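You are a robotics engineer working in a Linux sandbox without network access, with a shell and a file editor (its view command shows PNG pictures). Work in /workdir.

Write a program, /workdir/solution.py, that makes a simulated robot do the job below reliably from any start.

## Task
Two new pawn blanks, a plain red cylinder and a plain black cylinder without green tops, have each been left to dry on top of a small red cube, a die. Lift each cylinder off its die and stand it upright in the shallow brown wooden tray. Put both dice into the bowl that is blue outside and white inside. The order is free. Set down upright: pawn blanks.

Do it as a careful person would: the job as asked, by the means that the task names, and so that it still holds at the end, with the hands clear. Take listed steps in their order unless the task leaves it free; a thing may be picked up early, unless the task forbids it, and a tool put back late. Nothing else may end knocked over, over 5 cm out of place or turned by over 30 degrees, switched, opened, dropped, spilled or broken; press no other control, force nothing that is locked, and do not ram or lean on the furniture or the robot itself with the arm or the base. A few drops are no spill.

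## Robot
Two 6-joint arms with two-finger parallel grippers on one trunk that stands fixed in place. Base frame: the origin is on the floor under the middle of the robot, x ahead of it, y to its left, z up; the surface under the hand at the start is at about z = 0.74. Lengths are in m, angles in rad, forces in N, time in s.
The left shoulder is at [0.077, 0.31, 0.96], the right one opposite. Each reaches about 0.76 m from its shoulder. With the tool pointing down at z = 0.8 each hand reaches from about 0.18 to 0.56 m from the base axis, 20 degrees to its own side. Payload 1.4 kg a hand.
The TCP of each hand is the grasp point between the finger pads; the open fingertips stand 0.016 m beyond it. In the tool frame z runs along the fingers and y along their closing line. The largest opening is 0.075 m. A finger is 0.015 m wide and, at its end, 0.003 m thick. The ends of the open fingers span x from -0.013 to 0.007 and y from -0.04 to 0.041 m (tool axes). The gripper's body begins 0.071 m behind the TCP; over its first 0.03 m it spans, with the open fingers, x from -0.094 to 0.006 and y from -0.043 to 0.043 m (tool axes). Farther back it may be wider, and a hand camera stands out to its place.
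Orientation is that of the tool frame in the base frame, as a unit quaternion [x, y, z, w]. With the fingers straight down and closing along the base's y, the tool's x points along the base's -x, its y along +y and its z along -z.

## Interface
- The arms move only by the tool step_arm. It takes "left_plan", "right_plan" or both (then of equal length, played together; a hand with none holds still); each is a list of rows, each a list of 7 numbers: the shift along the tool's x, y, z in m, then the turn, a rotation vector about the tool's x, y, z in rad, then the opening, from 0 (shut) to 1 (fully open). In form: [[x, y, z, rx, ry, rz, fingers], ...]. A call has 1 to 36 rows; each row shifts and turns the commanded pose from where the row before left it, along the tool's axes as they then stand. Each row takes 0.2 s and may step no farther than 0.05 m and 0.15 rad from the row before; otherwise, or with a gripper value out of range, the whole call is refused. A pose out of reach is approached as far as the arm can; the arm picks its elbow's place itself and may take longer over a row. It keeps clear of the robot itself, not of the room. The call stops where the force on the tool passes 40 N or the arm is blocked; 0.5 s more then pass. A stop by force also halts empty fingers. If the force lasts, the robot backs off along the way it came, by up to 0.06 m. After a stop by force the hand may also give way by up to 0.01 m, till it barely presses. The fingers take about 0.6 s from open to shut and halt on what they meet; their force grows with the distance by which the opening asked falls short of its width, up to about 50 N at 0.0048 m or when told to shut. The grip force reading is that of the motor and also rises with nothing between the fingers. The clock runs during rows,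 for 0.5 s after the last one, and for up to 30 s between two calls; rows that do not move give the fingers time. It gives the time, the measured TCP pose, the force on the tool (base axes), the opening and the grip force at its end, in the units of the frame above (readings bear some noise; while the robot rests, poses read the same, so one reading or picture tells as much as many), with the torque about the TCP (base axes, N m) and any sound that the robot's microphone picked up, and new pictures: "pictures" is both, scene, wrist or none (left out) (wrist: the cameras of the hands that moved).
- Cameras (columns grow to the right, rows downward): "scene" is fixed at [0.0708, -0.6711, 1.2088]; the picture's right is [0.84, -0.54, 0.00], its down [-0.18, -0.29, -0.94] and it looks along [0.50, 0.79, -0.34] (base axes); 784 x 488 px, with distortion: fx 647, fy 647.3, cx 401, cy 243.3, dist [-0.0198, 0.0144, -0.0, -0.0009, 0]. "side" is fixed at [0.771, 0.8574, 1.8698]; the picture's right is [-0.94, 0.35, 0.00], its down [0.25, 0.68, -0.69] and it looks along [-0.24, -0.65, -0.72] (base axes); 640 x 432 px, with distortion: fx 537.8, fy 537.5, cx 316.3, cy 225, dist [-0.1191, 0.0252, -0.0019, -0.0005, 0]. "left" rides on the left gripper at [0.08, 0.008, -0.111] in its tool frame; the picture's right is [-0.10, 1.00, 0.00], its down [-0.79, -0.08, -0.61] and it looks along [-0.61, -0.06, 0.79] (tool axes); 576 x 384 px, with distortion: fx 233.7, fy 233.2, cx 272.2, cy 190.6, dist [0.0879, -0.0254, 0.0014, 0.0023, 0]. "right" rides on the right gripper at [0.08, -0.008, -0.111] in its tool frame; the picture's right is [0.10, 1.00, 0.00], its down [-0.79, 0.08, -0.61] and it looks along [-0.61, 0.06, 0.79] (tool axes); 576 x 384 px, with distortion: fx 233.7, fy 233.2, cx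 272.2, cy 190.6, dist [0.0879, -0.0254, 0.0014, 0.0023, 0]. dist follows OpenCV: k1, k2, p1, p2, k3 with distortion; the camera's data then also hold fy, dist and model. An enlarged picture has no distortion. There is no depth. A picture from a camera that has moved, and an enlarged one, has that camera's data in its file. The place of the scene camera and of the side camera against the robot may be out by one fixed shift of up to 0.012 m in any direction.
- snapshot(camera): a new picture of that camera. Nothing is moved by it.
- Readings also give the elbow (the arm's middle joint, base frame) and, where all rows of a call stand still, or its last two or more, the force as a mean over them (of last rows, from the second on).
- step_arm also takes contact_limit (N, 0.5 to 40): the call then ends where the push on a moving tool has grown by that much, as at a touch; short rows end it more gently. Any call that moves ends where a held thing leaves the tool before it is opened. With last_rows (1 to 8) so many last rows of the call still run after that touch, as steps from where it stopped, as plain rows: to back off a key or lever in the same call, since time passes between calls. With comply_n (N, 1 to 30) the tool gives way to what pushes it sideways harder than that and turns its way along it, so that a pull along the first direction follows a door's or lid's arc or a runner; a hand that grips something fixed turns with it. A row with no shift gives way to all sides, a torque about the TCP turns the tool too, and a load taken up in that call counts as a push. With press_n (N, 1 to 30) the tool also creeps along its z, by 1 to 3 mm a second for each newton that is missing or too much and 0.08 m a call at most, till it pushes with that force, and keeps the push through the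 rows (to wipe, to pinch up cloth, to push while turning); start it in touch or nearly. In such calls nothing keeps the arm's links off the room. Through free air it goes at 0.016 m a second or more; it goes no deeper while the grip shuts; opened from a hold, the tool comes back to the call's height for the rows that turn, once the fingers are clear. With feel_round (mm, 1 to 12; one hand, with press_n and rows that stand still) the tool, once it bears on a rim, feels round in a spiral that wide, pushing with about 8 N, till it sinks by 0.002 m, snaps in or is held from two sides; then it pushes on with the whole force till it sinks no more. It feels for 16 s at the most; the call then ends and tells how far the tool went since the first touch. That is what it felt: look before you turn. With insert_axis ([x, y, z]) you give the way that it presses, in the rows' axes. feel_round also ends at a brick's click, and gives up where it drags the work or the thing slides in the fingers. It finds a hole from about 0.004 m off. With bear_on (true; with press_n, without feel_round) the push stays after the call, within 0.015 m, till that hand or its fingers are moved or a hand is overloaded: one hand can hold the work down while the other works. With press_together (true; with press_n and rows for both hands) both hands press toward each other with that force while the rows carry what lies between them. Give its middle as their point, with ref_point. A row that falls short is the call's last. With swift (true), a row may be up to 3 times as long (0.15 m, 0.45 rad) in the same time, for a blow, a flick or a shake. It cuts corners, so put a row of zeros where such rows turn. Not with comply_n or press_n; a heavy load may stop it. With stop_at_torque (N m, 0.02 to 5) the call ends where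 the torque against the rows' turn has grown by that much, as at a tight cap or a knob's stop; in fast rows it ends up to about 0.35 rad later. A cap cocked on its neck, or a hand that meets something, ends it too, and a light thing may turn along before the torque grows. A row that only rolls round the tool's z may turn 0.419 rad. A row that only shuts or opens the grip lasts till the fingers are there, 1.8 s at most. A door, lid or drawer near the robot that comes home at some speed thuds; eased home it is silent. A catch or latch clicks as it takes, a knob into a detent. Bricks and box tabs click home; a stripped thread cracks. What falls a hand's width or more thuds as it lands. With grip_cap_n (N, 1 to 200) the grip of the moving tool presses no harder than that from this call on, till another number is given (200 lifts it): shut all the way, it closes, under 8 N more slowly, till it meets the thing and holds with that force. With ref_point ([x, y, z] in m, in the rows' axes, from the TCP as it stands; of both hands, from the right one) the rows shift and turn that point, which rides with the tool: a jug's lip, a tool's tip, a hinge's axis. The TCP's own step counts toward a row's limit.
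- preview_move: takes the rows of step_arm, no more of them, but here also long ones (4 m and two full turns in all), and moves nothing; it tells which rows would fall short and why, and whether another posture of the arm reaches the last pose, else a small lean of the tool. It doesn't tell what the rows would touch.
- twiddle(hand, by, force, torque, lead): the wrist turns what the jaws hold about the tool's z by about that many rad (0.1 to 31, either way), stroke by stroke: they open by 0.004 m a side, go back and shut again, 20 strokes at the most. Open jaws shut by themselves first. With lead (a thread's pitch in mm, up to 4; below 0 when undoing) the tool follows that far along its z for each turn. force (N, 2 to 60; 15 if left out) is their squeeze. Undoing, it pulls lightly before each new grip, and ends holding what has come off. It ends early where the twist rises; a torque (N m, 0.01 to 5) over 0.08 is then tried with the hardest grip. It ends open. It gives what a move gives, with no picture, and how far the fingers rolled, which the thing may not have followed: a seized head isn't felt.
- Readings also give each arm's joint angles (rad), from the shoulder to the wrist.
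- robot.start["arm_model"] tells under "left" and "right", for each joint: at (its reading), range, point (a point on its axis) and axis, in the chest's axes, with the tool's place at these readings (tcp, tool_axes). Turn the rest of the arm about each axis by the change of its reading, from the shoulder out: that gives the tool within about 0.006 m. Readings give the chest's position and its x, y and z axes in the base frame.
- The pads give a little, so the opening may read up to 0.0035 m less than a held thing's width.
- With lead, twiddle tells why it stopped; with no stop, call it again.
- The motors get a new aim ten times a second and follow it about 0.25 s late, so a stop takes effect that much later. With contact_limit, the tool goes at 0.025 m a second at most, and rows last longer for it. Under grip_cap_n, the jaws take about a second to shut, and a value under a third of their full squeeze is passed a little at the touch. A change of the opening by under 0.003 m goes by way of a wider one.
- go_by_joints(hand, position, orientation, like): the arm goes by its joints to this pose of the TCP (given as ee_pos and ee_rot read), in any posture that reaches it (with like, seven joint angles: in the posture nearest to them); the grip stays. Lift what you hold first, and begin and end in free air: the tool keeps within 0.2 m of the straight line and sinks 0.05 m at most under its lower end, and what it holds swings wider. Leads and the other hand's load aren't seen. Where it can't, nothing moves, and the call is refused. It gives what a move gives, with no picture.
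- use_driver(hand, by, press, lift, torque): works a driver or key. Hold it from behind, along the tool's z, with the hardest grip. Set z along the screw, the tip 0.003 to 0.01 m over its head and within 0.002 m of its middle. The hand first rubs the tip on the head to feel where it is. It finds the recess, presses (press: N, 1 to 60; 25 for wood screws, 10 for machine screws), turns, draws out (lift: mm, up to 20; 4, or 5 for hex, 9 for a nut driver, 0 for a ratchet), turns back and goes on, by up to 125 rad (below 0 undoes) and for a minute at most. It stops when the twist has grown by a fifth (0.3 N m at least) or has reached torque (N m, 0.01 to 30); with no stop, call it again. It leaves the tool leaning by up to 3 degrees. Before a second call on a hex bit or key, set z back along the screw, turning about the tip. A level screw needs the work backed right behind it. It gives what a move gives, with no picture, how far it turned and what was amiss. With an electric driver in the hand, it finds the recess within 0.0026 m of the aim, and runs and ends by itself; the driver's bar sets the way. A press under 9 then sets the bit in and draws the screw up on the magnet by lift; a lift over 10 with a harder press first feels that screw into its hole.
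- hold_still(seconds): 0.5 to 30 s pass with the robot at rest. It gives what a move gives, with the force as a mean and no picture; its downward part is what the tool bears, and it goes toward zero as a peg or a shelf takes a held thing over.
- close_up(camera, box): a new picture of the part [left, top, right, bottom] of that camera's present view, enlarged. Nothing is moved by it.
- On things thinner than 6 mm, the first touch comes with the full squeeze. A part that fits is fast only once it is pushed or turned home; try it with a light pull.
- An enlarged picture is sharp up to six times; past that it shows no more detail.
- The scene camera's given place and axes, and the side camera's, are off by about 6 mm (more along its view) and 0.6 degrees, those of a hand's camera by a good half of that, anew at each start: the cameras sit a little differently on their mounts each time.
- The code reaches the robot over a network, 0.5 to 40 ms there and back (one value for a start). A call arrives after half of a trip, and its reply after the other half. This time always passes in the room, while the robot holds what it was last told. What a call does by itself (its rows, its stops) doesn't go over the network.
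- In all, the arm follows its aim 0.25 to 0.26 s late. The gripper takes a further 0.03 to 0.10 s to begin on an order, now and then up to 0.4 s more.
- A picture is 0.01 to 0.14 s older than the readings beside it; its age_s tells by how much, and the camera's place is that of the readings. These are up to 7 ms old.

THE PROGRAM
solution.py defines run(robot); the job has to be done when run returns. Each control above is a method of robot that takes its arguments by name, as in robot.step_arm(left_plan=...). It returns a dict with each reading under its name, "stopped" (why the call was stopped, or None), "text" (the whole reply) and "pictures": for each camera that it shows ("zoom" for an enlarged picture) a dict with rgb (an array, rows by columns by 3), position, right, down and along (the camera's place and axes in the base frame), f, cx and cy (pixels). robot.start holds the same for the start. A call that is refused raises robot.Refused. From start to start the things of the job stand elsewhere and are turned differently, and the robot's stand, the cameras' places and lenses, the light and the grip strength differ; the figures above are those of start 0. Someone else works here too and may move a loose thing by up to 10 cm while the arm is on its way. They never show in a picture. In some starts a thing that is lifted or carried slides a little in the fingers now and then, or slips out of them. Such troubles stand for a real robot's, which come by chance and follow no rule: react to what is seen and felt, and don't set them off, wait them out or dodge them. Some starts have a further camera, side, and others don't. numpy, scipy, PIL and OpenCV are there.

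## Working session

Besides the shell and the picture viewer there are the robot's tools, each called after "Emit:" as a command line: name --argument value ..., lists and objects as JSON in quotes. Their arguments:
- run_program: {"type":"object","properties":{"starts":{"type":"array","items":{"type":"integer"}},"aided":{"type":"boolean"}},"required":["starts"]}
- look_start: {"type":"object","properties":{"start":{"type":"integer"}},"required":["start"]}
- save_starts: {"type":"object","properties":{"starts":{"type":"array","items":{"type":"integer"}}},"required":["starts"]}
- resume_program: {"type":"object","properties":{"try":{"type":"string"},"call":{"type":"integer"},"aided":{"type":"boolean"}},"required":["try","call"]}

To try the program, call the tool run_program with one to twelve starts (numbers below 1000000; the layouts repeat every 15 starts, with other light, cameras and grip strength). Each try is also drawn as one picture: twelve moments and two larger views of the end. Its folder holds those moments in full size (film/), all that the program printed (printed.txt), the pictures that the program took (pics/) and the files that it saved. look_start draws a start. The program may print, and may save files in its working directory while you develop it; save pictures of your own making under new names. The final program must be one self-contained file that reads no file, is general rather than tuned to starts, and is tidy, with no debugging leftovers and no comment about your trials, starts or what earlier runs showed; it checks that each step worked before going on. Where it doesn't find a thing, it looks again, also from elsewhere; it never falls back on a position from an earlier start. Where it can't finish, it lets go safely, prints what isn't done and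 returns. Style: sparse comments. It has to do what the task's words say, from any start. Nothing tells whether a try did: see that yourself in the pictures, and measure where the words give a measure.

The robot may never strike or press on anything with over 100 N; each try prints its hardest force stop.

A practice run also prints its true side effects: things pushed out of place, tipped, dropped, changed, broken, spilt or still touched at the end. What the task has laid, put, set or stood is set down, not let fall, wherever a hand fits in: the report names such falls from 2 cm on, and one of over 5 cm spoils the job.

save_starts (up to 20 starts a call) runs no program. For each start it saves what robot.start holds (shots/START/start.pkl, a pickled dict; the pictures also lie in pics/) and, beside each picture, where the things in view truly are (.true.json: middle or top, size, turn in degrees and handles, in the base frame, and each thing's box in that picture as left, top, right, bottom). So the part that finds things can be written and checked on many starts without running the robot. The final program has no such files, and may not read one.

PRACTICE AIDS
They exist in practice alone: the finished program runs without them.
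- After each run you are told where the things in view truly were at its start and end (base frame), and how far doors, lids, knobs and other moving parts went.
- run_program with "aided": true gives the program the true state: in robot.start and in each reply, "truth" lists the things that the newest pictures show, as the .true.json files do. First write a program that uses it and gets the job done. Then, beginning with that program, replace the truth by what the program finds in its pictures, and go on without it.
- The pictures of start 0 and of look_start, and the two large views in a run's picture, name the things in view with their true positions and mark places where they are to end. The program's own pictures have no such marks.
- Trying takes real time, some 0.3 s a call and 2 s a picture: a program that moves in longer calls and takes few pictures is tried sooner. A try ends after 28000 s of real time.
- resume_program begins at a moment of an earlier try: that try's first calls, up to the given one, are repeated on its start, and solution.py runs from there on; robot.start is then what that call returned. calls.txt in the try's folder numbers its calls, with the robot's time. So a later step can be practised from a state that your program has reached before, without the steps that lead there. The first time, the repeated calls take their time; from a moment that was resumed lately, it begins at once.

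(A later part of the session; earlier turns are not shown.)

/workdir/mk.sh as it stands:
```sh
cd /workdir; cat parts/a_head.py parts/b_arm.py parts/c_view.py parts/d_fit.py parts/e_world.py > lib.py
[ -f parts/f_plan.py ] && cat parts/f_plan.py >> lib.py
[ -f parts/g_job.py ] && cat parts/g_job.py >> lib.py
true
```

```bash
cd /workdir && sh mk.sh && cp lib.py solution.py && wc -l solution.py && python3 -m pyflakes solution.py 2>&1 | head; sed -n 1,420p solution.py
```

```text
1463 solution.py
python3.13: No module named pyflakes
"""Stand two pawn blanks in the tray and put the dice they stood on into the bowl."""
from contextlib import suppress
from itertools import product

import cv2
import numpy as np
from scipy.linalg import block_diag
from scipy.optimize import least_squares
from scipy.spatial.transform import Rotation

TABLE = 0.74
TABLE_GRID = np.stack(np.meshgrid(np.arange(0.22, 0.8, 0.015), np.arange(-0.4, 0.4, 0.015), TABLE), -1).reshape(-1, 3)
UP = np.array([0.0, 0.0, 1.0])
DEG = np.pi / 180
BLUR = 0.35

DIE = 0.016
PAWN_RADIUS, PAWN_LENGTH = 0.009, 0.0293
TRAY_HALF, TRAY_HEIGHT, TRAY_WALL, TRAY_FLOOR = np.array([0.075, 0.05]), 0.022, 0.007, 0.005
BOWL_OUTSIDE = [(0.036, 0.008), (0.052, 0.018), (0.064, 0.032), (0.0715, 0.048), (0.0745, 0.066), (0.0735, 0.068)]
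BOWL_INSIDE = [(0.032, 0.008), (0.049, 0.02), (0.061, 0.034), (0.068, 0.049), (0.071, 0.068)]
BOWL_RADIUS, BOWL_HEIGHT = 0.075, 0.068

FULL_OPENING, RELEASE_OPENING = 0.075, 0.032
TRAVEL_HEIGHT = TABLE + 0.125
LEAST_SPARE, WRIST_LIMIT = 0.008, 1.7
TRUNK_FRONT, TRUNK_TOP = 0.168, 0.863
# Sections of a finger along the tool's z: z, front x, back x, thickness.
FINGER = [(0.017, -0.006, 0.005, 0.003), (0.0, -0.022, 0.007, 0.007), (-0.025, -0.048, 0.009, 0.014),
          (-0.04, -0.066, 0.01, 0.02), (-0.05, -0.094, 0.011, 0.023), (-0.065, -0.094, 0.011, 0.023)]
FINGERTIP = np.array([0.0058, 0.0019, 0.0152])


class Setback(Exception):
    """A step did not work out; look again and plan anew."""


def turn(vector):
    return Rotation.from_rotvec(vector).as_matrix()


def turn_of(matrix):
    return Rotation.from_matrix(matrix).as_rotvec()


def wrap(angle, period=2 * np.pi):
    return (angle + period / 2) % period - period / 2


def about(axis, angle):
    c, s = np.cos(angle), np.sin(angle)
    i, j = (axis + 1) % 3, (axis + 2) % 3
    m = np.eye(3)
    m[i, i], m[i, j], m[j, i], m[j, j] = c, -s, s, c
    return m


def tool_axes(heading, tilt):
    """Fingers closing level, and leaning by tilt from straight down toward heading."""
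    return about(2, heading) @ about(1, np.pi - tilt)


def attitude(axes):
    """The heading and tilt of a tool's axes."""
    heading = np.arctan2(-axes[0, 1], axes[1, 1])
    return heading, np.arctan2(axes[:, 2] @ level(heading), -axes[2, 2])


def level(heading):
    return np.array([np.cos(heading), np.sin(heading), 0.0])


def camera_of(picture):
    return np.array(picture["position"]), np.array([picture["right"], picture["down"], picture["along"]])


class Linkage:
    """Closed-form kinematics; joints are yaw, three pitches, side swing and roll."""

    def __init__(self, model, chest):
        base, shoulder, _, elbow, wrist, swing, _ = np.array(model["point"]) + chest
        x, _, z = np.array(model["tool_axes"])
        tcp = model["tcp"] + chest
        out = np.array(model["axis"][5])
        knuckle = swing + out * (out @ (wrist - swing))
        self.base = np.array([base[0], base[1], shoulder[2]])
        self.inset = np.linalg.norm(shoulder - self.base)
        self.upper = np.linalg.norm(elbow - shoulder)
        self.fore = np.linalg.norm(wrist - elbow)
        self.neck = np.linalg.norm(knuckle - wrist)
        self.hand = np.array([x @ (tcp - knuckle), 0.0, z @ (tcp - knuckle)])

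    def pose(self, q):
        pitch = np.cumsum(q[1:4])
        links = np.array([self.upper, self.fore, self.neck])
        plane = about(2, q[0])
        axes = plane @ about(1, pitch[2]) @ about(0, q[4]) @ about(2, q[5])
        knuckle = plane @ [self.inset + links @ np.sin(pitch), 0.0, links @ np.cos(pitch)]
        return self.base + knuckle + axes @ self.hand, axes

    def solve(self, position, axes):
        """The joints, and how much length the stretched arm has to spare."""
        knuckle = position - axes @ self.hand - self.base
        yaw = np.arctan2(knuckle[1], knuckle[0])
        m = about(2, -yaw) @ axes
        pitch = np.arctan2(m[0, 2], m[2, 2]) % (2 * np.pi)
        out = np.hypot(*knuckle[:2]) - self.inset - self.neck * np.sin(pitch)
        up = knuckle[2] - self.neck * np.cos(pitch)
        span = np.hypot(out, up)
        bend = np.arccos(np.clip((span**2 - self.upper**2 - self.fore**2) / (2 * self.upper * self.fore), -1, 1))
        lift = np.arctan2(out, up) - np.arctan2(self.fore * np.sin(bend), self.upper + self.fore * np.cos(bend))
        q = np.array([yaw, lift, bend, pitch - lift - bend, -np.arcsin(m[1, 2]), np.arctan2(m[1, 0], m[1, 1])])
        return q, self.upper + self.fore - span

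    def spare(self, position, axes):
        q, spare = self.solve(position, axes)
        allowed = abs(q[0]) < 1.5 and q[1] > -0.9 and q[2] < 2.5 and -1.2 < q[3] < WRIST_LIMIT
        return spare if allowed and abs(q[4]) < 1.3 and abs(q[5]) < 1.95 else -1.0

    def bearing(self, position):
        return np.arctan2(position[1] - self.base[1], position[0] - self.base[0])


class Arm:
    """Moves one arm in the world frame; error is the shift and turn of the true tool from its reading."""

    PLAY = np.array([0.003, 0.0125, 0.008, 0.0065, 0.004, 0.004])
    DOUBT = np.array([0.008, 0.008, 0.006, 3 * DEG, 3 * DEG, 3 * DEG])
    MEMORY = np.array([1.5, 1.5, 1.5, 8.0, 8.0, 8.0])

    def __init__(self, robot, side):
        self.robot, self.side = robot, side
        self.sign = 1 if side == "left" else -1
        model, chest = robot.start["arm_model"][side], np.array(robot.start["chest position"])
        self.links = Linkage(model, chest)
        self.command = position, axes = model["tcp"] + chest, Rotation.from_matrix(np.transpose(model["tool_axes"])).as_matrix()
        self.senses = np.array([-self.sign, 1, 1, 1, -self.sign, -self.sign])
        self.zero = self.links.solve(position, axes)[0] - self.senses * np.delete(model["at"], 2)
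        place, frame = camera_of(robot.start["pictures"][side])
        self.camera = (place - position) @ axes, frame @ axes
        self.error, self.covariance = np.zeros(6), np.diag(self.DOUBT**2)
        self.mount, self.calibrated = np.zeros(3), False
        self.opening, self.failures = FULL_OPENING, []
        self.read(robot.start)
        self.last_look = self.joints

    def read(self, reply):
        self.angles, self.width = reply[self.side + "_joint angles"], reply[self.side + "_gripper_width"]
        self.joints = self.zero + self.senses * np.delete(self.angles, 2)
        self.reading = self.links.pose(self.joints)

    def read_picture(self, picture):
        """Take the tool's pose from the hand camera's, and let the known error fade as the joints travel."""
        place, axes = camera_of(picture)
        axes = Rotation.from_matrix(axes.T @ self.camera[1]).as_matrix()
        self.reading = place - axes @ self.camera[0], axes
        keep = np.exp(-np.linalg.norm(self.joints - self.last_look) / self.MEMORY)
        self.error = self.error * keep
        self.covariance = self.covariance * np.outer(keep, keep) + np.diag((1 - keep**2) * self.DOUBT**2)
        self.last_look = self.joints

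    @property
    def pose(self):
        return self.reading[0] + self.error[:3], turn(self.error[3:]) @ self.reading[1]

    def as_read(self, position, axes):
        return position - self.error[:3], turn(-self.error[3:]) @ axes

    def spare(self, position, axes):
        return self.links.spare(*self.as_read(position, axes))

    def within_reach(self, position, axes):
        """The pose, drawn in where the arm is too short and tilted on where the wrist cannot bend so far."""
        back = level(self.links.bearing(position))
        for _ in range(100):
            joints, spare = self.links.solve(*self.as_read(position, axes))
            if joints[3] > WRIST_LIMIT + 0.02:
                axes = axes @ about(1, -0.02)
            elif spare < LEAST_SPARE:
                position = position - 0.002 * back
            else:
                break
        return position, axes

    def anchor(self):
        """Command the very pose that the arm is in: it stops pushing, and rows count from a known pose again."""
        self.command = position, axes = self.reading
        with suppress(self.robot.Refused):
            self.read(self.robot.go_by_joints(hand=self.side, position=position.tolist(), like=list(self.angles),
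                                              orientation=Rotation.from_matrix(axes).as_quat().tolist()))

    def play(self, rows, **options):
        for first in range(0, len(rows), 36):
            plan = [[*map(float, row[:6]), float(row[6] / FULL_OPENING)] for row in rows[first:first + 36]]
            try:
                reply = self.robot.step_arm(**{self.side + "_plan": plan}, **options)
                self.read(reply)
                trouble = reply["stopped"] or "out of reach" in reply["text"] and "out of reach"
            except self.robot.Refused as refusal:
                trouble = str(refusal)
            if trouble:
                self.anchor()
                raise Setback(f"the {self.side} arm stopped short ({trouble})")

    def move(self, *poses, pace=0.03, opening=None):
        """Straight lines through the poses; the last is overshot by what joint friction will hold back."""
        self.opening = opening or self.opening
        *poses, goal = [self.as_read(*pose) for pose in poses]
        joints, aim = self.joints, self.links.solve(*goal)[0]
        start = poses[-1] if poses else self.command
        spin = turn_of(goal[1] @ start[1].T)
        for pose in poses + [(start[0] + part * (goal[0] - start[0]), turn(part * spin) @ start[1]) for part in (0.25, 0.5, 0.75)]:
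            passed = self.links.solve(*pose)[0]
            joints = np.clip(joints, passed - self.PLAY, passed + self.PLAY)
        poses.append(self.links.pose(aim + self.PLAY * np.sign(aim - joints) * (np.abs(aim - joints) > 0.0015)))
        rows = []
        for position, axes in poses:
            here, now = self.command
            shift, spin = position - here, turn_of(now.T @ axes)
            count = int(max(np.linalg.norm(shift) / pace, np.linalg.norm(spin) / min(0.14, 5 * pace))) + 1
            for _ in range(count):
                rows.append([*(now.T @ shift / count), *(spin / count), self.opening])
                now = now @ turn(spin / count)
            self.command = position, axes
        self.play(rows)
        if np.linalg.norm(self.reading[0] - goal[0]) > 0.026:
            self.anchor()
            raise Setback(f"the {self.side} arm is held back")

    def settle(self, position, axes, within=0.0013, tries=4):
        for _ in range(tries):
            if np.linalg.norm(self.pose[0] - position) < within:
                break
            self.move((position, axes), pace=0.008)

    def touch_down(self, seconds=1.6):
        """Sink until the hand or its load bears on something, then stop pressing."""
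        self.play([[0] * 6 + [self.opening]] * round(seconds / 0.2), press_n=1, insert_axis=(-UP @ self.command[1]).tolist())
        self.anchor()

    def fingers(self, *openings):
        self.opening = openings[-1]
        self.play([[0] * 6 + [opening] for opening in openings])

def ramp(value, low, high):
    return np.clip((value - low) / (high - low), 0, 1)


def hull(points):
    return cv2.convexHull(points.astype(np.float32), returnPoints=False)[:, 0]


class View:
    """A picture with its camera, and its colours measured against the table's."""

    def __init__(self, name, picture, arm=None, whole=None):
        self.name, self.arm = name, arm
        self.rgb = cv2.GaussianBlur(picture["rgb"].astype(np.float32), (0, 0), 0.8)
        self.size = np.array(self.rgb.shape[1::-1])
        self.place, self.axes = camera_of(picture)
        self.focal = np.array([picture["f"], picture.get("fy", picture["f"])])
        self.centre = np.array([picture["cx"], picture["cy"]])
        self.dist = np.array(picture.get("dist", np.zeros(5)), float)
        self.tool = arm.reading if arm else (self.place, np.eye(3))
        self.width = arm.width if arm else 0.0
        self.mount = arm.mount if arm else np.zeros(3)
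        self.error, self.covariance = np.zeros(6), np.diag(np.array([0.008] * 3 + [0.6 * DEG] * 3) ** 2)
        if source := arm or whole:
            self.error, self.covariance = source.error, source.covariance
        logs = np.log(self.rgb + 8)
        tones = np.dstack([logs[..., 0] - logs[..., 1], logs[..., 1] - logs[..., 2], logs.max(axis=2)])
        self.table = self.table_tone(tones) if whole is None else whole.table
        warm, yellow, light = np.moveaxis(tones - self.table.astype(np.float32), 2, 0)
        light = np.exp(light)
        wood = ramp(warm, -0.11, -0.06) * ramp(warm, 0.5, 0.36) * ramp(yellow, -0.22, -0.12) * ramp(light, 0.22, 0.32)
        red = ramp(warm, 0.4, 0.7)
        black = ramp(light, 0.3, 0.2) * (1 - red)
        blue = ramp(yellow, -0.45, -0.65) * ramp(warm, -0.2, -0.35)
        white = ramp(yellow, -0.1, -0.19) * ramp(warm, -0.03, -0.09) * ramp(light, 0.35, 0.5)
        other = (1 - wood) * ramp(light, 0.75, 0.55) * (1 - blue)
        reddish = 0.65 * ramp(warm, 0.07, 0.22) + 0.35 * red
        self.cues = {
            "red": np.maximum(reddish, 0.7 * other) * (1 - black * ramp(warm, 0.3, 0.15)),
            "black": np.maximum(black, 0.7 * other * ramp(warm, 0.3, 0.1)),
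            "tray": ramp(warm, 0.02, 0.12) * ramp(warm, 0.6, 0.4) * ramp(light, 0.2, 0.3) * ramp(yellow, -0.35, -0.25),
            "bowl": np.maximum(blue, white),
            "white": white * ramp(yellow, -0.55, -0.38),
        }
        self.masks = {"red": red > 0.5, "reddish": warm > 0.18, "black": black > 0.5, "blue": blue > 0.5, "wood": wood > 0.5}
        self.hand = self.hidden()

    def learn(self, error, covariance):
        self.error, self.covariance = error, covariance
        if self.arm:
            self.arm.error, self.arm.covariance = error, covariance

    def cue(self, name, scale):
        """The red cue comes with the pips of a die closed over."""
        if name != "red":
            return self.cues[name]
        radius = min(int(0.0017 * scale + 0.5), 12)
        if radius not in self.cues:
            self.cues[radius] = cv2.morphologyEx(self.cues[name].astype(np.float32), cv2.MORPH_CLOSE, disc(radius))
        return self.cues[radius]

    def table_tone(self, tones):
        pixels = self.pixels(TABLE_GRID)
        pixels = pixels[self.inside(pixels)].astype(int)
        found = tones[pixels[:, 1], pixels[:, 0]]
        found = found[(np.abs(found[:, 0] - 0.17) < 0.15) & (np.abs(found[:, 1] - 0.32) < 0.2) & (found[:, 2] > 4.4)]
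        if len(found) < 20:
            return np.array([0.17, 0.29, 5.3])
        found = found[found[:, 0] < np.percentile(found[:, 0], 25) + 0.05]
        return np.median(found, axis=0)

    def camera(self, error=None):
        error = self.error if error is None else error
        tcp, axes = self.tool
        spin = turn(error[3:])
        return tcp + error[:3] + spin @ (self.place + axes @ self.mount - tcp), self.axes @ spin.T

    def flat(self, points, error=None):
        place, axes = self.camera(error)
        seen = (np.atleast_2d(points) - place) @ axes.T
        return seen[:, :2] / np.maximum(seen[:, 2:], 0.005)

    def distort(self, flat):
        k1, k2, p1, p2, _ = self.dist
        x, y = flat.T
        r = np.minimum(x * x + y * y, 2.5)
        gain = 1 + k1 * r + k2 * r * r
        bent = np.stack([x * gain + 2 * p1 * x * y + p2 * (r + 2 * x * x), y * gain + p1 * (r + 2 * y * y) + 2 * p2 * x * y], 1)
        return bent * self.focal + self.centre

    def pixels(self, points, error=None):
        return self.distort(self.flat(points, error))

    def rays(self, pixels):
        pixels = np.atleast_2d(pixels)
        flat = (pixels - self.centre) / self.focal
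        for _ in range(8):
            flat = flat + (pixels - self.distort(flat)) / self.focal
        return np.c_[flat, np.ones(len(flat))] @ self.camera()[1]

    def on_plane(self, pixels, height):
        place, rays = self.camera()[0], self.rays(pixels)
        return place + rays * ((height - place[2]) / np.minimum(rays[:, 2], -0.02))[:, None]

    def scale(self, point):
        place, axes = self.camera()
        return self.focal[0] / max((point - place) @ axes[2], 0.02)

    def inside(self, pixels, margin=2):
        return ((pixels >= margin) & (pixels <= self.size - 1 - margin)).all(axis=-1)

    def from_tool(self, points):
        tcp, axes = self.tool
        return tcp + self.error[:3] + np.asarray(points) @ (turn(self.error[3:]) @ axes).T

    def silhouette(self, points, error=None):
        flat = self.flat(points, error)
        corners = flat[hull(flat)]
        steps = np.linspace(0, 1, 6, endpoint=False)[:, None, None]
        line = (corners + steps * (np.roll(corners, -1, 0) - corners)).swapaxes(0, 1).reshape(-1, 2)
        mask = np.zeros(self.rgb.shape[:2], np.uint8)
        cv2.fillPoly(mask, [np.clip(self.distort(line) * 8, -8e4, 8e4).round().astype(np.int32)], 1, shift=3)
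        return mask > 0

    def hidden(self):
        """Pixels that the hand itself covers."""
        mask = np.zeros(self.rgb.shape[:2], bool)
        if self.arm:
            for side in (-1, 1):
                for pair in zip(FINGER, FINGER[1:]):
                    box = [(x, side * (self.width / 2 + y), z) for z, front, back, thick in pair
                           for x in (front, back + 0.001) for y in (-0.0005, thick + 0.0015)]
                    mask |= self.silhouette(self.from_tool(box))
            mask |= self.silhouette(self.from_tool([(x, y, z) for x in (-0.094, 0.012) for y in (-0.06, 0.06) for z in (-0.055, -0.11)]))
        return mask

    def fingertips(self):
        """Where the two fingertips show, or None if the background hides one."""
        found = []
        for side in (-1, 1):
            tip = FINGERTIP * [1, side, 1] + [0, side * self.width / 2, 0]
            here, ahead = self.pixels(self.from_tool([tip, tip + [0.0008, 0, 0.0006]]))
            span = np.arange(-110, 111) / 10
            across = (ahead - here) @ [[0, 1], [-1, 0]]
            grid = here - span[:, None, None] * (ahead - here) + span[None, :, None] * across
            light = sample(self.rgb.max(axis=2), grid)
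            dim, bright = np.percentile(light, [2, 60])
            dark = light < (dim + bright) / 2
            count, labels, stats, _ = cv2.connectedComponentsWithStats(dark.astype(np.uint8))
            if count < 2 or not self.inside(grid).all():
                return None
            best = 1 + np.argmax(stats[1:, 4])
            top = stats[best, 1]
            if not 0 < top < 180 or top + stats[best, 3] < len(span):
                return None
            near, far = (np.nonzero(labels[top + depth] == best)[0] for depth in (12, 35))
            if not (15 < len(near) < 50 and len(near) <= len(far) < 75) or near[0] == 0 or near[-1] == len(span) - 1:
                return None
            found.append((tip, here - span[top] * (ahead - here) + span[near].mean() * across))
        return found

    def calibrate(self):
        """Find how the hand camera sits on its mount, from the open fingertips."""
        found = self.fingertips()
        if found:
            tips, pixels = map(np.array, zip(*found))

            def misses(mount):
                self.mount = mount
                return (self.pixels(self.from_tool(tips)) - pixels).ravel() / self.scale(self.from_tool(tips[0]))

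            result = least_squares(lambda mount: 1000 * misses(mount), np.zeros(3))
            if np.abs(result.fun).max() < 0.6 and np.linalg.norm(result.x) < 0.025:
                self.arm.mount, self.arm.calibrated = result.x, True
```

```bash
cd /workdir && sed -n 420,900p solution.py
```

```text
def sample(image, pixels):
    pixels = pixels.astype(np.float32)
    return cv2.remap(image.astype(np.float32, copy=False), pixels[..., 0], pixels[..., 1], cv2.INTER_LINEAR, borderMode=cv2.BORDER_REPLICATE)


def rings(profile, count=48):
    angles = np.linspace(0, 2 * np.pi, count, endpoint=False)
    return np.array([(r * np.cos(a), r * np.sin(a), z) for r, z in profile for a in angles])


def subdivide(line, count):
    steps = np.arange((len(line) - 1) * count + 1) / count
    return np.stack([np.interp(steps, np.arange(len(line)), column) for column in np.transpose(line)], 1)


def rounded_box(half, radius):
    ball = rings([(radius * np.cos(a), radius * np.sin(a)) for a in np.array([-90, -55, -20, 20, 55, 90]) * DEG], 12)
    ball = ball @ about(2, 15 * DEG)
    return ball + np.sign(ball.round(9)) * (np.array(half) - radius)


DIE_POINTS = rounded_box([DIE / 2] * 3, 0.0017)
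PAWN_POINTS = rings([(PAWN_RADIUS, -PAWN_LENGTH / 2), (PAWN_RADIUS, PAWN_LENGTH / 2)])
TRAY_POINTS = rounded_box([*TRAY_HALF, TRAY_HEIGHT / 2], 0.003) + [0, 0, TRAY_HEIGHT / 2]
BOWL_POINTS, BOWL_RIM = rings(BOWL_OUTSIDE), rings(BOWL_OUTSIDE[-1:], 90)
BOWL_FLOOR = rings([(0.028, 0.012), (0.028, 0.024)])
BOWL_WALL = subdivide(np.array(BOWL_INSIDE), 5)


class Thing:
    """kind: tray, bowl, die, or a pawn that is stacked, standing or lying; pose: x, y, yaw; base: what it rests on."""

    def __init__(self, kind, pose, colour="red", base=TABLE):
        self.kind, self.colour, self.base = kind, colour, base
        self.pose = np.array(pose, float)
        self.small = kind not in ("tray", "bowl")
        self.likeness, self.quality, self.doubt = 0.0, 0.0, 0.005
        self.sighting = None

    @property
    def foot(self):
        return np.array([self.pose[0], self.pose[1], self.base])

    @property
    def pawn(self):
        return self.small and self.kind != "die"

    def __str__(self):
        return f"{self.colour} pawn blank" if self.pawn else self.kind

    def gap(self, point):
        return np.linalg.norm(self.pose[:2] - point[:2])

    def near(self, known):
        return known is not None and known.gap(self.pose) < 0.018 + 1.5 * known.doubt

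    def local(self, points):
        return (points - self.foot) @ about(2, self.pose[2])

    def holds(self, point):
        """Whether this tray or bowl has the point within its walls."""
        if self.kind == "bowl":
            return self.gap(point) < 0.05
        return bool((np.abs(self.local(point)[:2]) < TRAY_HALF - TRAY_WALL).all())

    def distance(self, points):
        """From each point to the thing's surface; what lies under an overhang counts as touching."""
        local = self.local(points)
        radius, height = np.hypot(local[:, 0], local[:, 1]), local[:, 2]
        if self.kind == "bowl":
            gaps = np.hypot(np.maximum(radius - BOWL_RADIUS, 0), np.maximum(height - BOWL_HEIGHT, 0))
            inner = radius < BOWL_WALL[-1, 0]
            radius, height = radius[inner], height[inner]
            gaps[inner] = np.hypot(radius[:, None] - BOWL_WALL[3:, 0], height[:, None] - BOWL_WALL[3:, 1]).min(axis=1)
            gaps[inner] *= np.sign(height - np.interp(radius, *BOWL_WALL.T))
            return gaps
        if self.kind == "tray":
            out = np.abs(local[:, :2]) - TRAY_HALF + TRAY_WALL / 2
            aside = np.abs(np.linalg.norm(np.maximum(out, 0), axis=1) + np.minimum(out.max(axis=1), 0)) - TRAY_WALL / 2
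            over = height - TRAY_HEIGHT
        elif self.kind == "lying":
            aside, over = np.abs(local[:, 0]) - PAWN_LENGTH / 2, np.hypot(local[:, 1], height - PAWN_RADIUS) - PAWN_RADIUS
        else:
            aside = radius - (PAWN_RADIUS if self.kind == "standing" else 0.0105)
            over = height - {"die": DIE, "standing": PAWN_LENGTH, "stacked": DIE + PAWN_LENGTH}[self.kind]
        return np.hypot(np.maximum(aside, 0), np.maximum(over, 0)) + np.minimum(np.maximum(aside, over), 0)

    def parts(self):
        """Convex parts in the thing's own frame, each with the colour cue that shows it."""
        die = (DIE_POINTS + [0, 0, DIE / 2], "red")
        return {
            "tray": [(TRAY_POINTS, "tray")],
            "bowl": [(BOWL_RIM, "white")],
            "die": [die],
            "stacked": [(PAWN_POINTS + [0, 0, DIE + PAWN_LENGTH / 2], self.colour), die],
            "standing": [(PAWN_POINTS + [0, 0, PAWN_LENGTH / 2], self.colour)],
            "lying": [(PAWN_POINTS[:, ::-1] + [0, 0, PAWN_RADIUS], self.colour)],
        }[self.kind]

    def placed(self, points, pose=None):
        x, y, yaw = self.pose if pose is None else pose
        return points @ about(2, yaw).T + [x, y, self.base]

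    def points(self):
        return self.placed(BOWL_POINTS if self.kind == "bowl" else np.vstack([points for points, _ in self.parts()]))


def outline(view, points, world, error, count):
    """Evenly spread points on a convex part's silhouette, with their pixels and outward normals."""
    flat = view.flat(world, error)
    order = hull(flat)
    after = np.roll(order, -1)
    lengths = np.linalg.norm(flat[after] - flat[order], axis=1) + 1e-12
    ends = np.cumsum(lengths)
    along = (np.arange(count) + 0.5) / count * ends[-1]
    edge = np.searchsorted(ends, along)
    share = (1 - (ends[edge] - along) / lengths[edge])[:, None]
    first, second = order[edge], after[edge]
    spots = world[first] + share * (world[second] - world[first])
    pixels = view.pixels(spots, error)
    tangents = view.pixels(spots + 0.01 * (world[second] - world[first]), error) - pixels
    normals = tangents[:, ::-1] * [1, -1] / (np.linalg.norm(tangents, axis=1, keepdims=True) + 1e-12)
    normals *= np.sign(((pixels - pixels.mean(axis=0)) * normals).sum(axis=1, keepdims=True))
    return points[first] + share * (points[second] - points[first]), pixels, normals


def edge_offsets(view, cue, pixels, normals, reach, gloss):
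    """How far out along each normal the thing ends, and how clearly.

    Glossy sides mirror the table, so the sharp step of the edge may lie up to gloss beyond the end of the cue.
    """
    reach, gloss = 2 * int(reach), 2 * int(gloss) + 4
    steps = np.arange(-reach - gloss, reach + 7) / 2
    line = pixels[:, None] + steps[None, :, None] * normals[:, None]
    shown, colours = sample(cue, line), sample(view.rgb, line)
    at = np.arange(gloss, gloss + 2 * reach + 1)
    inside = np.max([shown[:, at - back] for back in range(2, gloss + 1, 2)], axis=0)
    drop = inside - (shown[:, at + 2] + shown[:, at + 4] + shown[:, at + 6]) / 3
    change = np.linalg.norm(colours[:, at + 2] - colours[:, at - 2], axis=2)
    best = np.argmax(drop * change * (1 - 0.45 * (steps[at] / (reach / 2 + 1)) ** 2), axis=1)
    change *= np.abs(np.arange(len(at)) - best[:, None]) <= 3
    change = np.maximum(change - 0.6 * change.max(axis=1, keepdims=True), 0) + 1e-9 * (at == at[best][:, None])
    return change @ steps[at] / change.sum(axis=1), drop[np.arange(len(best)), best]


def disc(radius):
    return cv2.getStructuringElement(cv2.MORPH_ELLIPSE, (2 * int(radius) + 1,) * 2)


GLOSS = {"red": 0.002, "black": 0.0018, "tray": 0.001, "white": 0.0}


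def fit(view, hidden, parts, place, start, mean, prior, reach, slop):
    """Fit place(points, x) to the picture's edges; x ends with the camera's error.

    Returns x, its covariance and the share of the visible outline that lies on an edge.
    """
    scale = view.scale(place(parts[0][0], start).mean(axis=0))
    noise = np.hypot(0.4, slop * scale)
    # One more unknown goes in front: how far blur moves all edges inward.
    x, mean = np.r_[BLUR, start], np.r_[BLUR, mean]
    stiffness = np.linalg.inv(block_diag(np.hypot(0.3, slop * scale / 2) ** 2, prior))
    for wide in [w for w in reach * 0.7 ** np.arange(12) if w > 3 + noise] + [3 + noise] * 3:
        found, covered, total = [], hidden, 0
        for points, cue in parts:
            world = place(points, x[1:])
            spots, pixels, normals = outline(view, points, world, x[-6:], 90)
            column, row = np.clip(pixels + 1.5 * normals, 0, view.size - 1).round().astype(int).T
            free = view.inside(pixels, 4) & ~covered[row, column]
            if len(parts) > 1 and not found:
                covered = covered | view.silhouette(world, x[-6:])
                if cue == parts[1][1]:
                    free &= ~view.silhouette(place(parts[1][0], x[1:]), x[-6:])[row, column]
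            offsets, clear = edge_offsets(view, view.cue(cue, scale), pixels, normals, wide, GLOSS[cue] * scale)
            keep = free & (clear > 0.3)
            total += free.sum()
            found.append((spots[keep], pixels[keep] + offsets[keep, None] * normals[keep], normals[keep]))
        spots, edges, normals = (np.vstack(column) for column in zip(*found))
        if len(spots) < 10:
            return start, prior, 0.0

        def misses(x):
            return ((view.pixels(place(spots, x[1:]), x[-6:]) - edges) * normals).sum(axis=1) - x[0]

        miss = misses(x)
        slope = np.stack([(misses(x + 1e-5 * unit) - miss) / 1e-5 for unit in np.eye(len(x))], 1)
        step, spread = np.zeros(len(x)), max(noise, wide / 3 - 0.65)
        for _ in range(3):
            weights = 1 / (1 + ((miss + slope @ step) / (1.5 * spread)) ** 2) / (8 * spread**2)
            covariance = np.linalg.inv(stiffness + slope.T @ (weights[:, None] * slope))
            step = covariance @ (stiffness @ (mean - x) - slope.T @ (weights * miss))
        x = x + step
    return x[1:], covariance[1:, 1:], np.exp(-0.5 * (misses(x) / (0.3 + 1.5 * noise)) ** 2).sum() / max(total, 45)

def blobs(view, mask, height, smallest, largest):
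    """Patches of the mask that lie in the work area and have a fitting size in square metres."""
    count, labels, stats, middles = cv2.connectedComponentsWithStats(mask.astype(np.uint8))
    for label in np.nonzero(stats[1:, 4] >= 5)[0] + 1:
        spot = view.on_plane(middles[label], height)[0]
        if 0.15 < spot[0] < 0.88 and abs(spot[1]) < 0.5 and smallest < stats[label, 4] / view.scale(spot) ** 2 < largest:
            yield labels == label, middles[label], spot


def centroid(mask):
    moments = cv2.moments(mask.astype(np.uint8))
    return np.array([moments["m10"], moments["m01"]]) / max(moments["m00"], 1)


def grown(mask, radius):
    return cv2.dilate(mask.astype(np.uint8), disc(radius)) > 0


def share(mask, region):
    return (mask & region).sum() / max(region.sum(), 1)


def completed(view, blob, colour, pip):
    """The patch with what pips and gloss have paled, unless the ground is reddish as well."""
    near, reddish = grown(blob, 3 + pip), view.masks["reddish"]
    if colour == "red" and share(reddish, grown(near, 2) & ~near) < 0.3:
        blob = near & reddish & ~view.hand
    return cv2.morphologyEx(blob.astype(np.uint8), cv2.MORPH_CLOSE, disc(pip)) > 0


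class World:
    """Where the tray, the bowl, the pawn blanks and the loose dice were last seen, and where the table is bare."""

    def __init__(self):
        self.tray = self.bowl = self.held = None
        self.pieces = []
        self.bare = np.zeros(len(TABLE_GRID), bool)

    @property
    def things(self):
        return [thing for thing in (self.tray, self.bowl, *self.pieces) if thing]

    def floor(self, point):
        if self.tray and self.tray.holds(point):
            return TABLE + TRAY_FLOOR
        if self.bowl and self.bowl.holds(point):
            return TABLE + np.interp(self.bowl.gap(point) + DIE / 2, *BOWL_WALL.T)
        return TABLE

    def survey(self, view):
        pixels = view.pixels(TABLE_GRID)
        self.bare |= view.inside(pixels) & (sample(view.masks["wood"] & ~view.hand, pixels[None])[0] > 0.5)

    def is_free(self, spot):
        return self.bare[np.linalg.norm(TABLE_GRID - spot, axis=1) < 0.06].mean() > 0.97 and room(self.things, spot[None] + 0.02 * UP) > 0.055

    def in_place(self, piece):
        container = self.tray if piece.pawn else self.bowl
        return piece.kind in ("standing", "die") and container is not None and container.holds(piece.foot)

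    def cover(self, view, thing):
        """Pixels that tell nothing of the thing: the hand, a neighbouring piece, a wall of the tray in front of it."""
        eye, mask = view.camera()[0], view.hand
        if not thing.small:
            return mask
        for piece in self.pieces:
            if piece.colour != thing.colour and 0.014 < piece.gap(thing.foot) < 0.07:
                mask = mask | grown(view.silhouette(piece.points()), min(0.002 * view.scale(piece.foot), 12)) & ~view.masks[thing.colour]
        for axis, side in product((0, 1), (-1, 1)) if self.tray and self.tray.gap(thing.foot) < 0.12 else ():
            inner, wall = TRAY_HALF[axis] - TRAY_WALL, TRAY_POINTS.copy()
            wall[:, axis] = side * np.maximum(side * wall[:, axis], inner)
            if np.prod(side * self.tray.local(np.array([eye, thing.foot]))[:, axis] - inner) < 0:
                mask = mask | view.silhouette(self.tray.placed(wall))
        return mask

    def match(self, view, thing, reach, known=None):
        """Fit the thing from its present pose; known is where it was seen before, if it has stayed there."""
        anchored = thing.near(known)
        mean = np.r_[known.pose[:2] if anchored else thing.pose[:2], thing.pose[2], view.error]
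        prior = np.zeros((9, 9))
        prior[:3, :3] = np.diag([known.doubt if anchored else 0.05] * 2 + [1e-4 if thing.kind in ("standing", "bowl") else 0.6]) ** 2
        prior[3:, 3:] = view.covariance
        x, covariance, met = fit(view, self.cover(view, thing), thing.parts(), lambda points, x: thing.placed(points, x[:3]),
                                 np.r_[thing.pose, view.error], mean, prior, reach, 0.00015 if thing.small else 0.0007)
        strain = (x - mean)[3:] @ np.linalg.solve(view.covariance, (x - mean)[3:])
        thing.pose, thing.sighting = x[:3], (x[3:], covariance[3:, 3:])
        thing.doubt = np.clip(np.sqrt(covariance[0, 0] + covariance[1, 1]), 0.005, 0.02)
        thing.quality = met * np.exp(-max(strain - 6, 0) / 40)
        return self.match(view, thing, reach, known) if thing.near(known) and not anchored else thing

    def container_guesses(self, view, kind):
        height = TABLE + (0.013 if kind == "tray" else 0.055)
        mask = cv2.morphologyEx(((view.cues[kind] > 0.6) & ~view.hand).astype(np.uint8), cv2.MORPH_OPEN, disc(1))
        for blob, _, _ in blobs(view, mask, height, 0.0015, 0.035):
            rim = np.argwhere(blob & grown(~blob, 1))[:, ::-1]
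            (x, y), sides, angle = cv2.minAreaRect(view.on_plane(rim, height)[:, :2].astype(np.float32))
            if kind == "tray":
                yield from ((x, y, (angle + 90 * (sides[0] < sides[1]) + extra) * DEG) for extra in (0, 35, -35, 90))
            elif share(view.masks["blue"], blob) > 0.01:
                yield x, y, 0
        if kind == "bowl":
            for _, _, spot in blobs(view, view.masks["blue"] & ~view.hand, height, 0.0008, 0.012):
                away = (spot - view.camera()[0])[:2]
                yield *(spot[:2] + 0.045 * away / np.linalg.norm(away)), 0

    def find_container(self, view, kind):
        known = getattr(self, kind)
        own = (view.cues[kind] > 0.15) | view.masks["red"] | view.masks["black"]
        telling = view.cues[kind] > 0.6 if kind == "tray" else view.masks["blue"]
        fits = []
        for pose in [*([known.pose] if known else []), *self.container_guesses(view, kind)]:
            thing = Thing(kind, pose)
            self.match(view, thing, min(0.03 * view.scale(thing.foot), 50), known)
            whole = view.silhouette(thing.points(), thing.sighting[0])
            body, ring = whole & ~view.hand, grown(whole, 6) & ~grown(whole, 2) & ~view.hand
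            thing.quality *= min(1, 1.15 * share(own, body)) ** 2 * min(1, 1.15 * share(~telling, ring)) ** 2
            shown = share(body, whole) * view.inside(view.pixels(thing.points())).mean()
            stayed = bool(known) and known.gap(thing.foot) < 0.015 + known.doubt and (
                kind == "bowl" or abs(wrap(thing.pose[2] - known.pose[2], np.pi)) < 12 * DEG)
            sure = thing.quality > 0.6 and shown > 0.7
            if (sure and stayed) or share(telling, body) > 0.01 and (sure or stayed and thing.quality > 0.45 and shown > 0.5):
                fits.append((thing.quality + 0.12 * stayed, thing))
        if not fits:
            return None
        best = max(fits, key=lambda option: option[0])[1]
        view.learn(*best.sighting)
        for piece in self.pieces:
            if known and known.holds(piece.foot):
                change = wrap(best.pose[2] - known.pose[2], np.pi) if kind == "tray" else 0.0
                piece.pose = np.r_[best.pose[:2] + (about(2, change) @ (piece.foot - known.foot))[:2], piece.pose[2] + change]
        setattr(self, kind, best)
        return best

    def bowl_mouth(self, view):
        return view.silhouette(self.bowl.placed(rings(BOWL_INSIDE[-1:]))) & ~view.hand

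    def bowl_floor_shown(self, view):
        floor = self.bowl.placed(BOWL_FLOOR)
        return view.inside(view.pixels(floor)).all() * share(self.bowl_mouth(view), view.silhouette(floor))

    def count_dice(self, view):
        """Enter the dice in the bowl by their red area, since they may touch; the rim may hide known ones."""
        red = cv2.morphologyEx(view.masks["reddish"].astype(np.uint8), cv2.MORPH_CLOSE, disc(0.002 * view.scale(self.bowl.foot)))
        red = (red > 0) & ~grown(~self.bowl_mouth(view), 0.003 * view.scale(self.bowl.foot))
        base = TABLE + BOWL_INSIDE[0][1]
        spot = view.on_plane(centroid(red), base + DIE / 2)[0] if red.any() else self.bowl.foot
        single = np.mean([view.silhouette(Thing("die", [*spot[:2], yaw * DEG], base=base).points()).sum() for yaw in (0, 30, 60)])
        dice = [Thing("die", [*spot[:2], 0], base=base) for least in (0.35, 1.12) if red.sum() > least * single]
        others = [piece for piece in self.pieces if not self.bowl.holds(piece.foot)]
        if len(others) + len(dice) < len(self.pieces) and self.bowl_floor_shown(view) < 0.97:
            return []
        self.pieces = others + dice
        return dice

    def guesses(self, view, colour, blob, middle):
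        """Each way a piece could make this patch of colour."""
        options = [(kind, colour) for kind in ("stacked", "standing", "lying")]
        for kind, shade in options + ([("die", "red"), ("stacked", "black")] if colour == "red" else []):
            for yaw in {"standing": (0,), "lying": range(0, 180, 20)}.get(kind, (0, 30, 60)):
                thing = Thing(kind, [0, 0, yaw * DEG], shade)
                points = np.vstack([points for points, cue in thing.parts() if cue == colour])
                height = (points[:, 2].min() + points[:, 2].max()) / 2
                for _ in range(2):
                    thing.pose[:2] = view.on_plane(middle, thing.base + height)[0, :2]
                    thing.base = self.floor(thing.foot)
                shown = view.silhouette(thing.placed(points)) & ~self.cover(view, thing)
                overlap = (shown & blob).sum() / (shown | blob).sum()
                if overlap > 0.35 and (kind != "stacked" or thing.base == TABLE):
                    yield overlap, thing

    def find_pieces(self, view, around=None):
        """The pieces that show outside the bowl."""
        found = []
        hidden = view.hand | (self.bowl_mouth(view) if self.bowl else False)
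        for colour in ("red", "black"):
            for blob, middle, spot in blobs(view, view.masks[colour] & ~hidden, TABLE + 0.018, 0.00003, 0.0014):
                if spot[0] > 0.78 or around and around.gap(spot) > 0.045:
                    continue
                blob = completed(view, blob, colour, min(0.002 * view.scale(spot), 12))
                tried = []
                for _, thing in sorted(self.guesses(view, colour, blob, centroid(blob)), key=lambda guess: -guess[0]):
                    if tried.count((thing.kind, thing.colour)) < (2 if thing.kind == "lying" else 3):
                        tried.append((thing.kind, thing.colour))
                        found.append(self.judge(view, thing))
        chosen = []
        # A black stack accounts for two patches of colour, so it counts for more.
        for thing in sorted(found, key=lambda thing: -thing.quality * (1.35 if (thing.kind, thing.colour) == ("stacked", "black") else 1)):
            body = view.silhouette(thing.points(), thing.sighting[0])
            if thing.quality > 0.42 and all(share(taken, body) < 0.4 and share(body, taken) < 0.4 for _, taken in chosen):
                chosen.append((thing, body))
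        return [thing for thing, _ in chosen]

    def judge(self, view, thing):
        """Fit a guess. Its likeness rates edges and colours; its quality also asks for plain ground around it."""
        known, scale = self.same_as(thing), view.scale(thing.foot)
        thing.likeness = self.match(view, thing, max(0.0035 * scale, 3), known).quality
        body, shown = np.zeros_like(view.hand), ~self.cover(view, thing)
        for points, colour in thing.parts():
            part = view.silhouette(thing.placed(points), thing.sighting[0]) & ~body
            own = view.masks["reddish" if body.any() or thing.kind == "die" and thing.base == TABLE else colour]
            foreign = view.masks["black" if colour == "red" else "red"] & ~own
            thing.likeness *= min(1, 1.8 * share(own, part & shown)) * (1 - share(foreign, part & shown)) ** 0.5
            body |= part
        ring = grown(body, min(0.003 * scale + 2, 15)) & ~grown(body, 0.0004 * scale + 1) & shown
        plain = (1 - share(view.masks["red"] | view.masks["black"], ring)) ** 2 * min(1, 0.25 + share(view.masks["wood"], ring))
        thing.quality = thing.likeness * plain * (1.0 if known else 0.96)
        return thing

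    def same_as(self, thing):
        """The known piece that a sighting shows unchanged, if there is one."""
        like = [piece for piece in self.pieces
                if (piece.kind, piece.colour) == (thing.kind, thing.colour) and piece.gap(thing.foot) < 0.025]
        return min(like, key=lambda piece: piece.gap(thing.foot), default=None)

    def note(self, thing, taken=()):
        """Enter a sighting, in place of what it contradicts; returns the piece as it is now kept."""
        if thing.pawn:
            known = next((piece for piece in self.pieces if piece.pawn and piece.colour == thing.colour), None)
            if known in taken or self.held and self.held.pawn and self.held.colour == thing.colour:
                return None
        else:
            dice = [piece for piece in self.pieces if piece.kind == "die" and piece not in taken]
            known = min(dice, key=lambda piece: piece.gap(thing.foot), default=None)
            if self.dice() < 2 and (known is None or known.gap(thing.foot) > 0.02):
                known = None
            elif known is None or known.gap(thing.foot) > 0.14:
                return None
        if known is None:
            self.pieces.append(known := thing)
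        vars(known).update(vars(thing))
        if known.kind == "stacked" and self.dice() > 2:
            self.pieces.remove(min((piece for piece in self.pieces if piece.kind == "die"), key=lambda die: die.gap(known.foot), default=known))
        return known

    def dice(self):
        return sum(piece.kind in ("die", "stacked") for piece in (*self.pieces, self.held) if piece)

    def missing(self):
        colours = [piece.colour for piece in (*self.pieces, self.held) if piece and piece.pawn]
        return ([kind for kind in ("tray", "bowl") if getattr(self, kind) is None] + ["die"] * (2 - self.dice())
                + [f"{colour} pawn blank" for colour in ("red", "black") if colour not in colours])


def hand_points(opening):
    fingers = [(x, side * (opening / 2 + y), z) for z, front, back, thick in subdivide(np.array(FINGER), 3)
               for x in np.linspace(front, back, 4) for y in (0, thick) for side in (-1, 1)]
    body = [(x, y, z) for x in (-0.094, -0.04, 0.007) for y in np.linspace(-0.043, 0.043, 5) for z in (-0.071, -0.085, -0.1)]
    bracket = [(x, y, -0.107) for x in (0.025, 0.045, 0.065) for y in (-0.025, 0, 0.025)]
    camera = [(0.087 + 0.02 * np.cos(a), y, -0.12 + 0.02 * np.sin(a)) for a in np.arange(8) * np.pi / 4 for y in (-0.025, 0, 0.025)]
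    return np.array(fingers + body + bracket + camera)


HAND = {opening: hand_points(opening) for opening in (0.046, 0.036, RELEASE_OPENING)}


def room(things, points):
    return min((thing.distance(points).min() for thing in things), default=1.0)


def awkwardness(arm, position, axes, hand, things):
    """What it costs to have the hand in this pose: nothing with ample reach and clearance, unless it has failed there."""
    spare = arm.spare(position, axes)
    if spare < LEAST_SPARE:
        return np.inf
    points = position + hand @ axes.T
    gaps = [(points[hand[:, 2] < -0.03, 2].min() - TABLE, 16), (np.maximum(points[:, 0] - TRUNK_FRONT, points[:, 2] - TRUNK_TOP).min(), 16)]
    gaps += [(thing.distance(points).min(), 4 if thing.kind == "die" else 16) for thing in things if thing.gap(position) < 0.26]
    if min(gaps)[0] < -0.002:
        return np.inf
    failures = sum(np.linalg.norm((place - position)[:2]) < 0.03 and np.trace(frame.T @ axes) > 2.85 for place, frame in arm.failures)
    return sum(weight * max(1 - gap / 0.02, 0) ** 3 for gap, weight in gaps) + 1.5 * max(1 - spare / 0.025, 0) + 4 * failures


def cheapest(options, extra):
    """The best of the options, each a cost and details; extra(*details) adds to the cost."""
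    best = np.inf, None
    for cost, *details in sorted(options, key=lambda option: option[0]):
        if cost >= best[0]:
            break
        cost += extra(*details)
        if cost < best[0]:
            best = cost, details
    return best


def grasp_pose(piece, heading, tilt):
```

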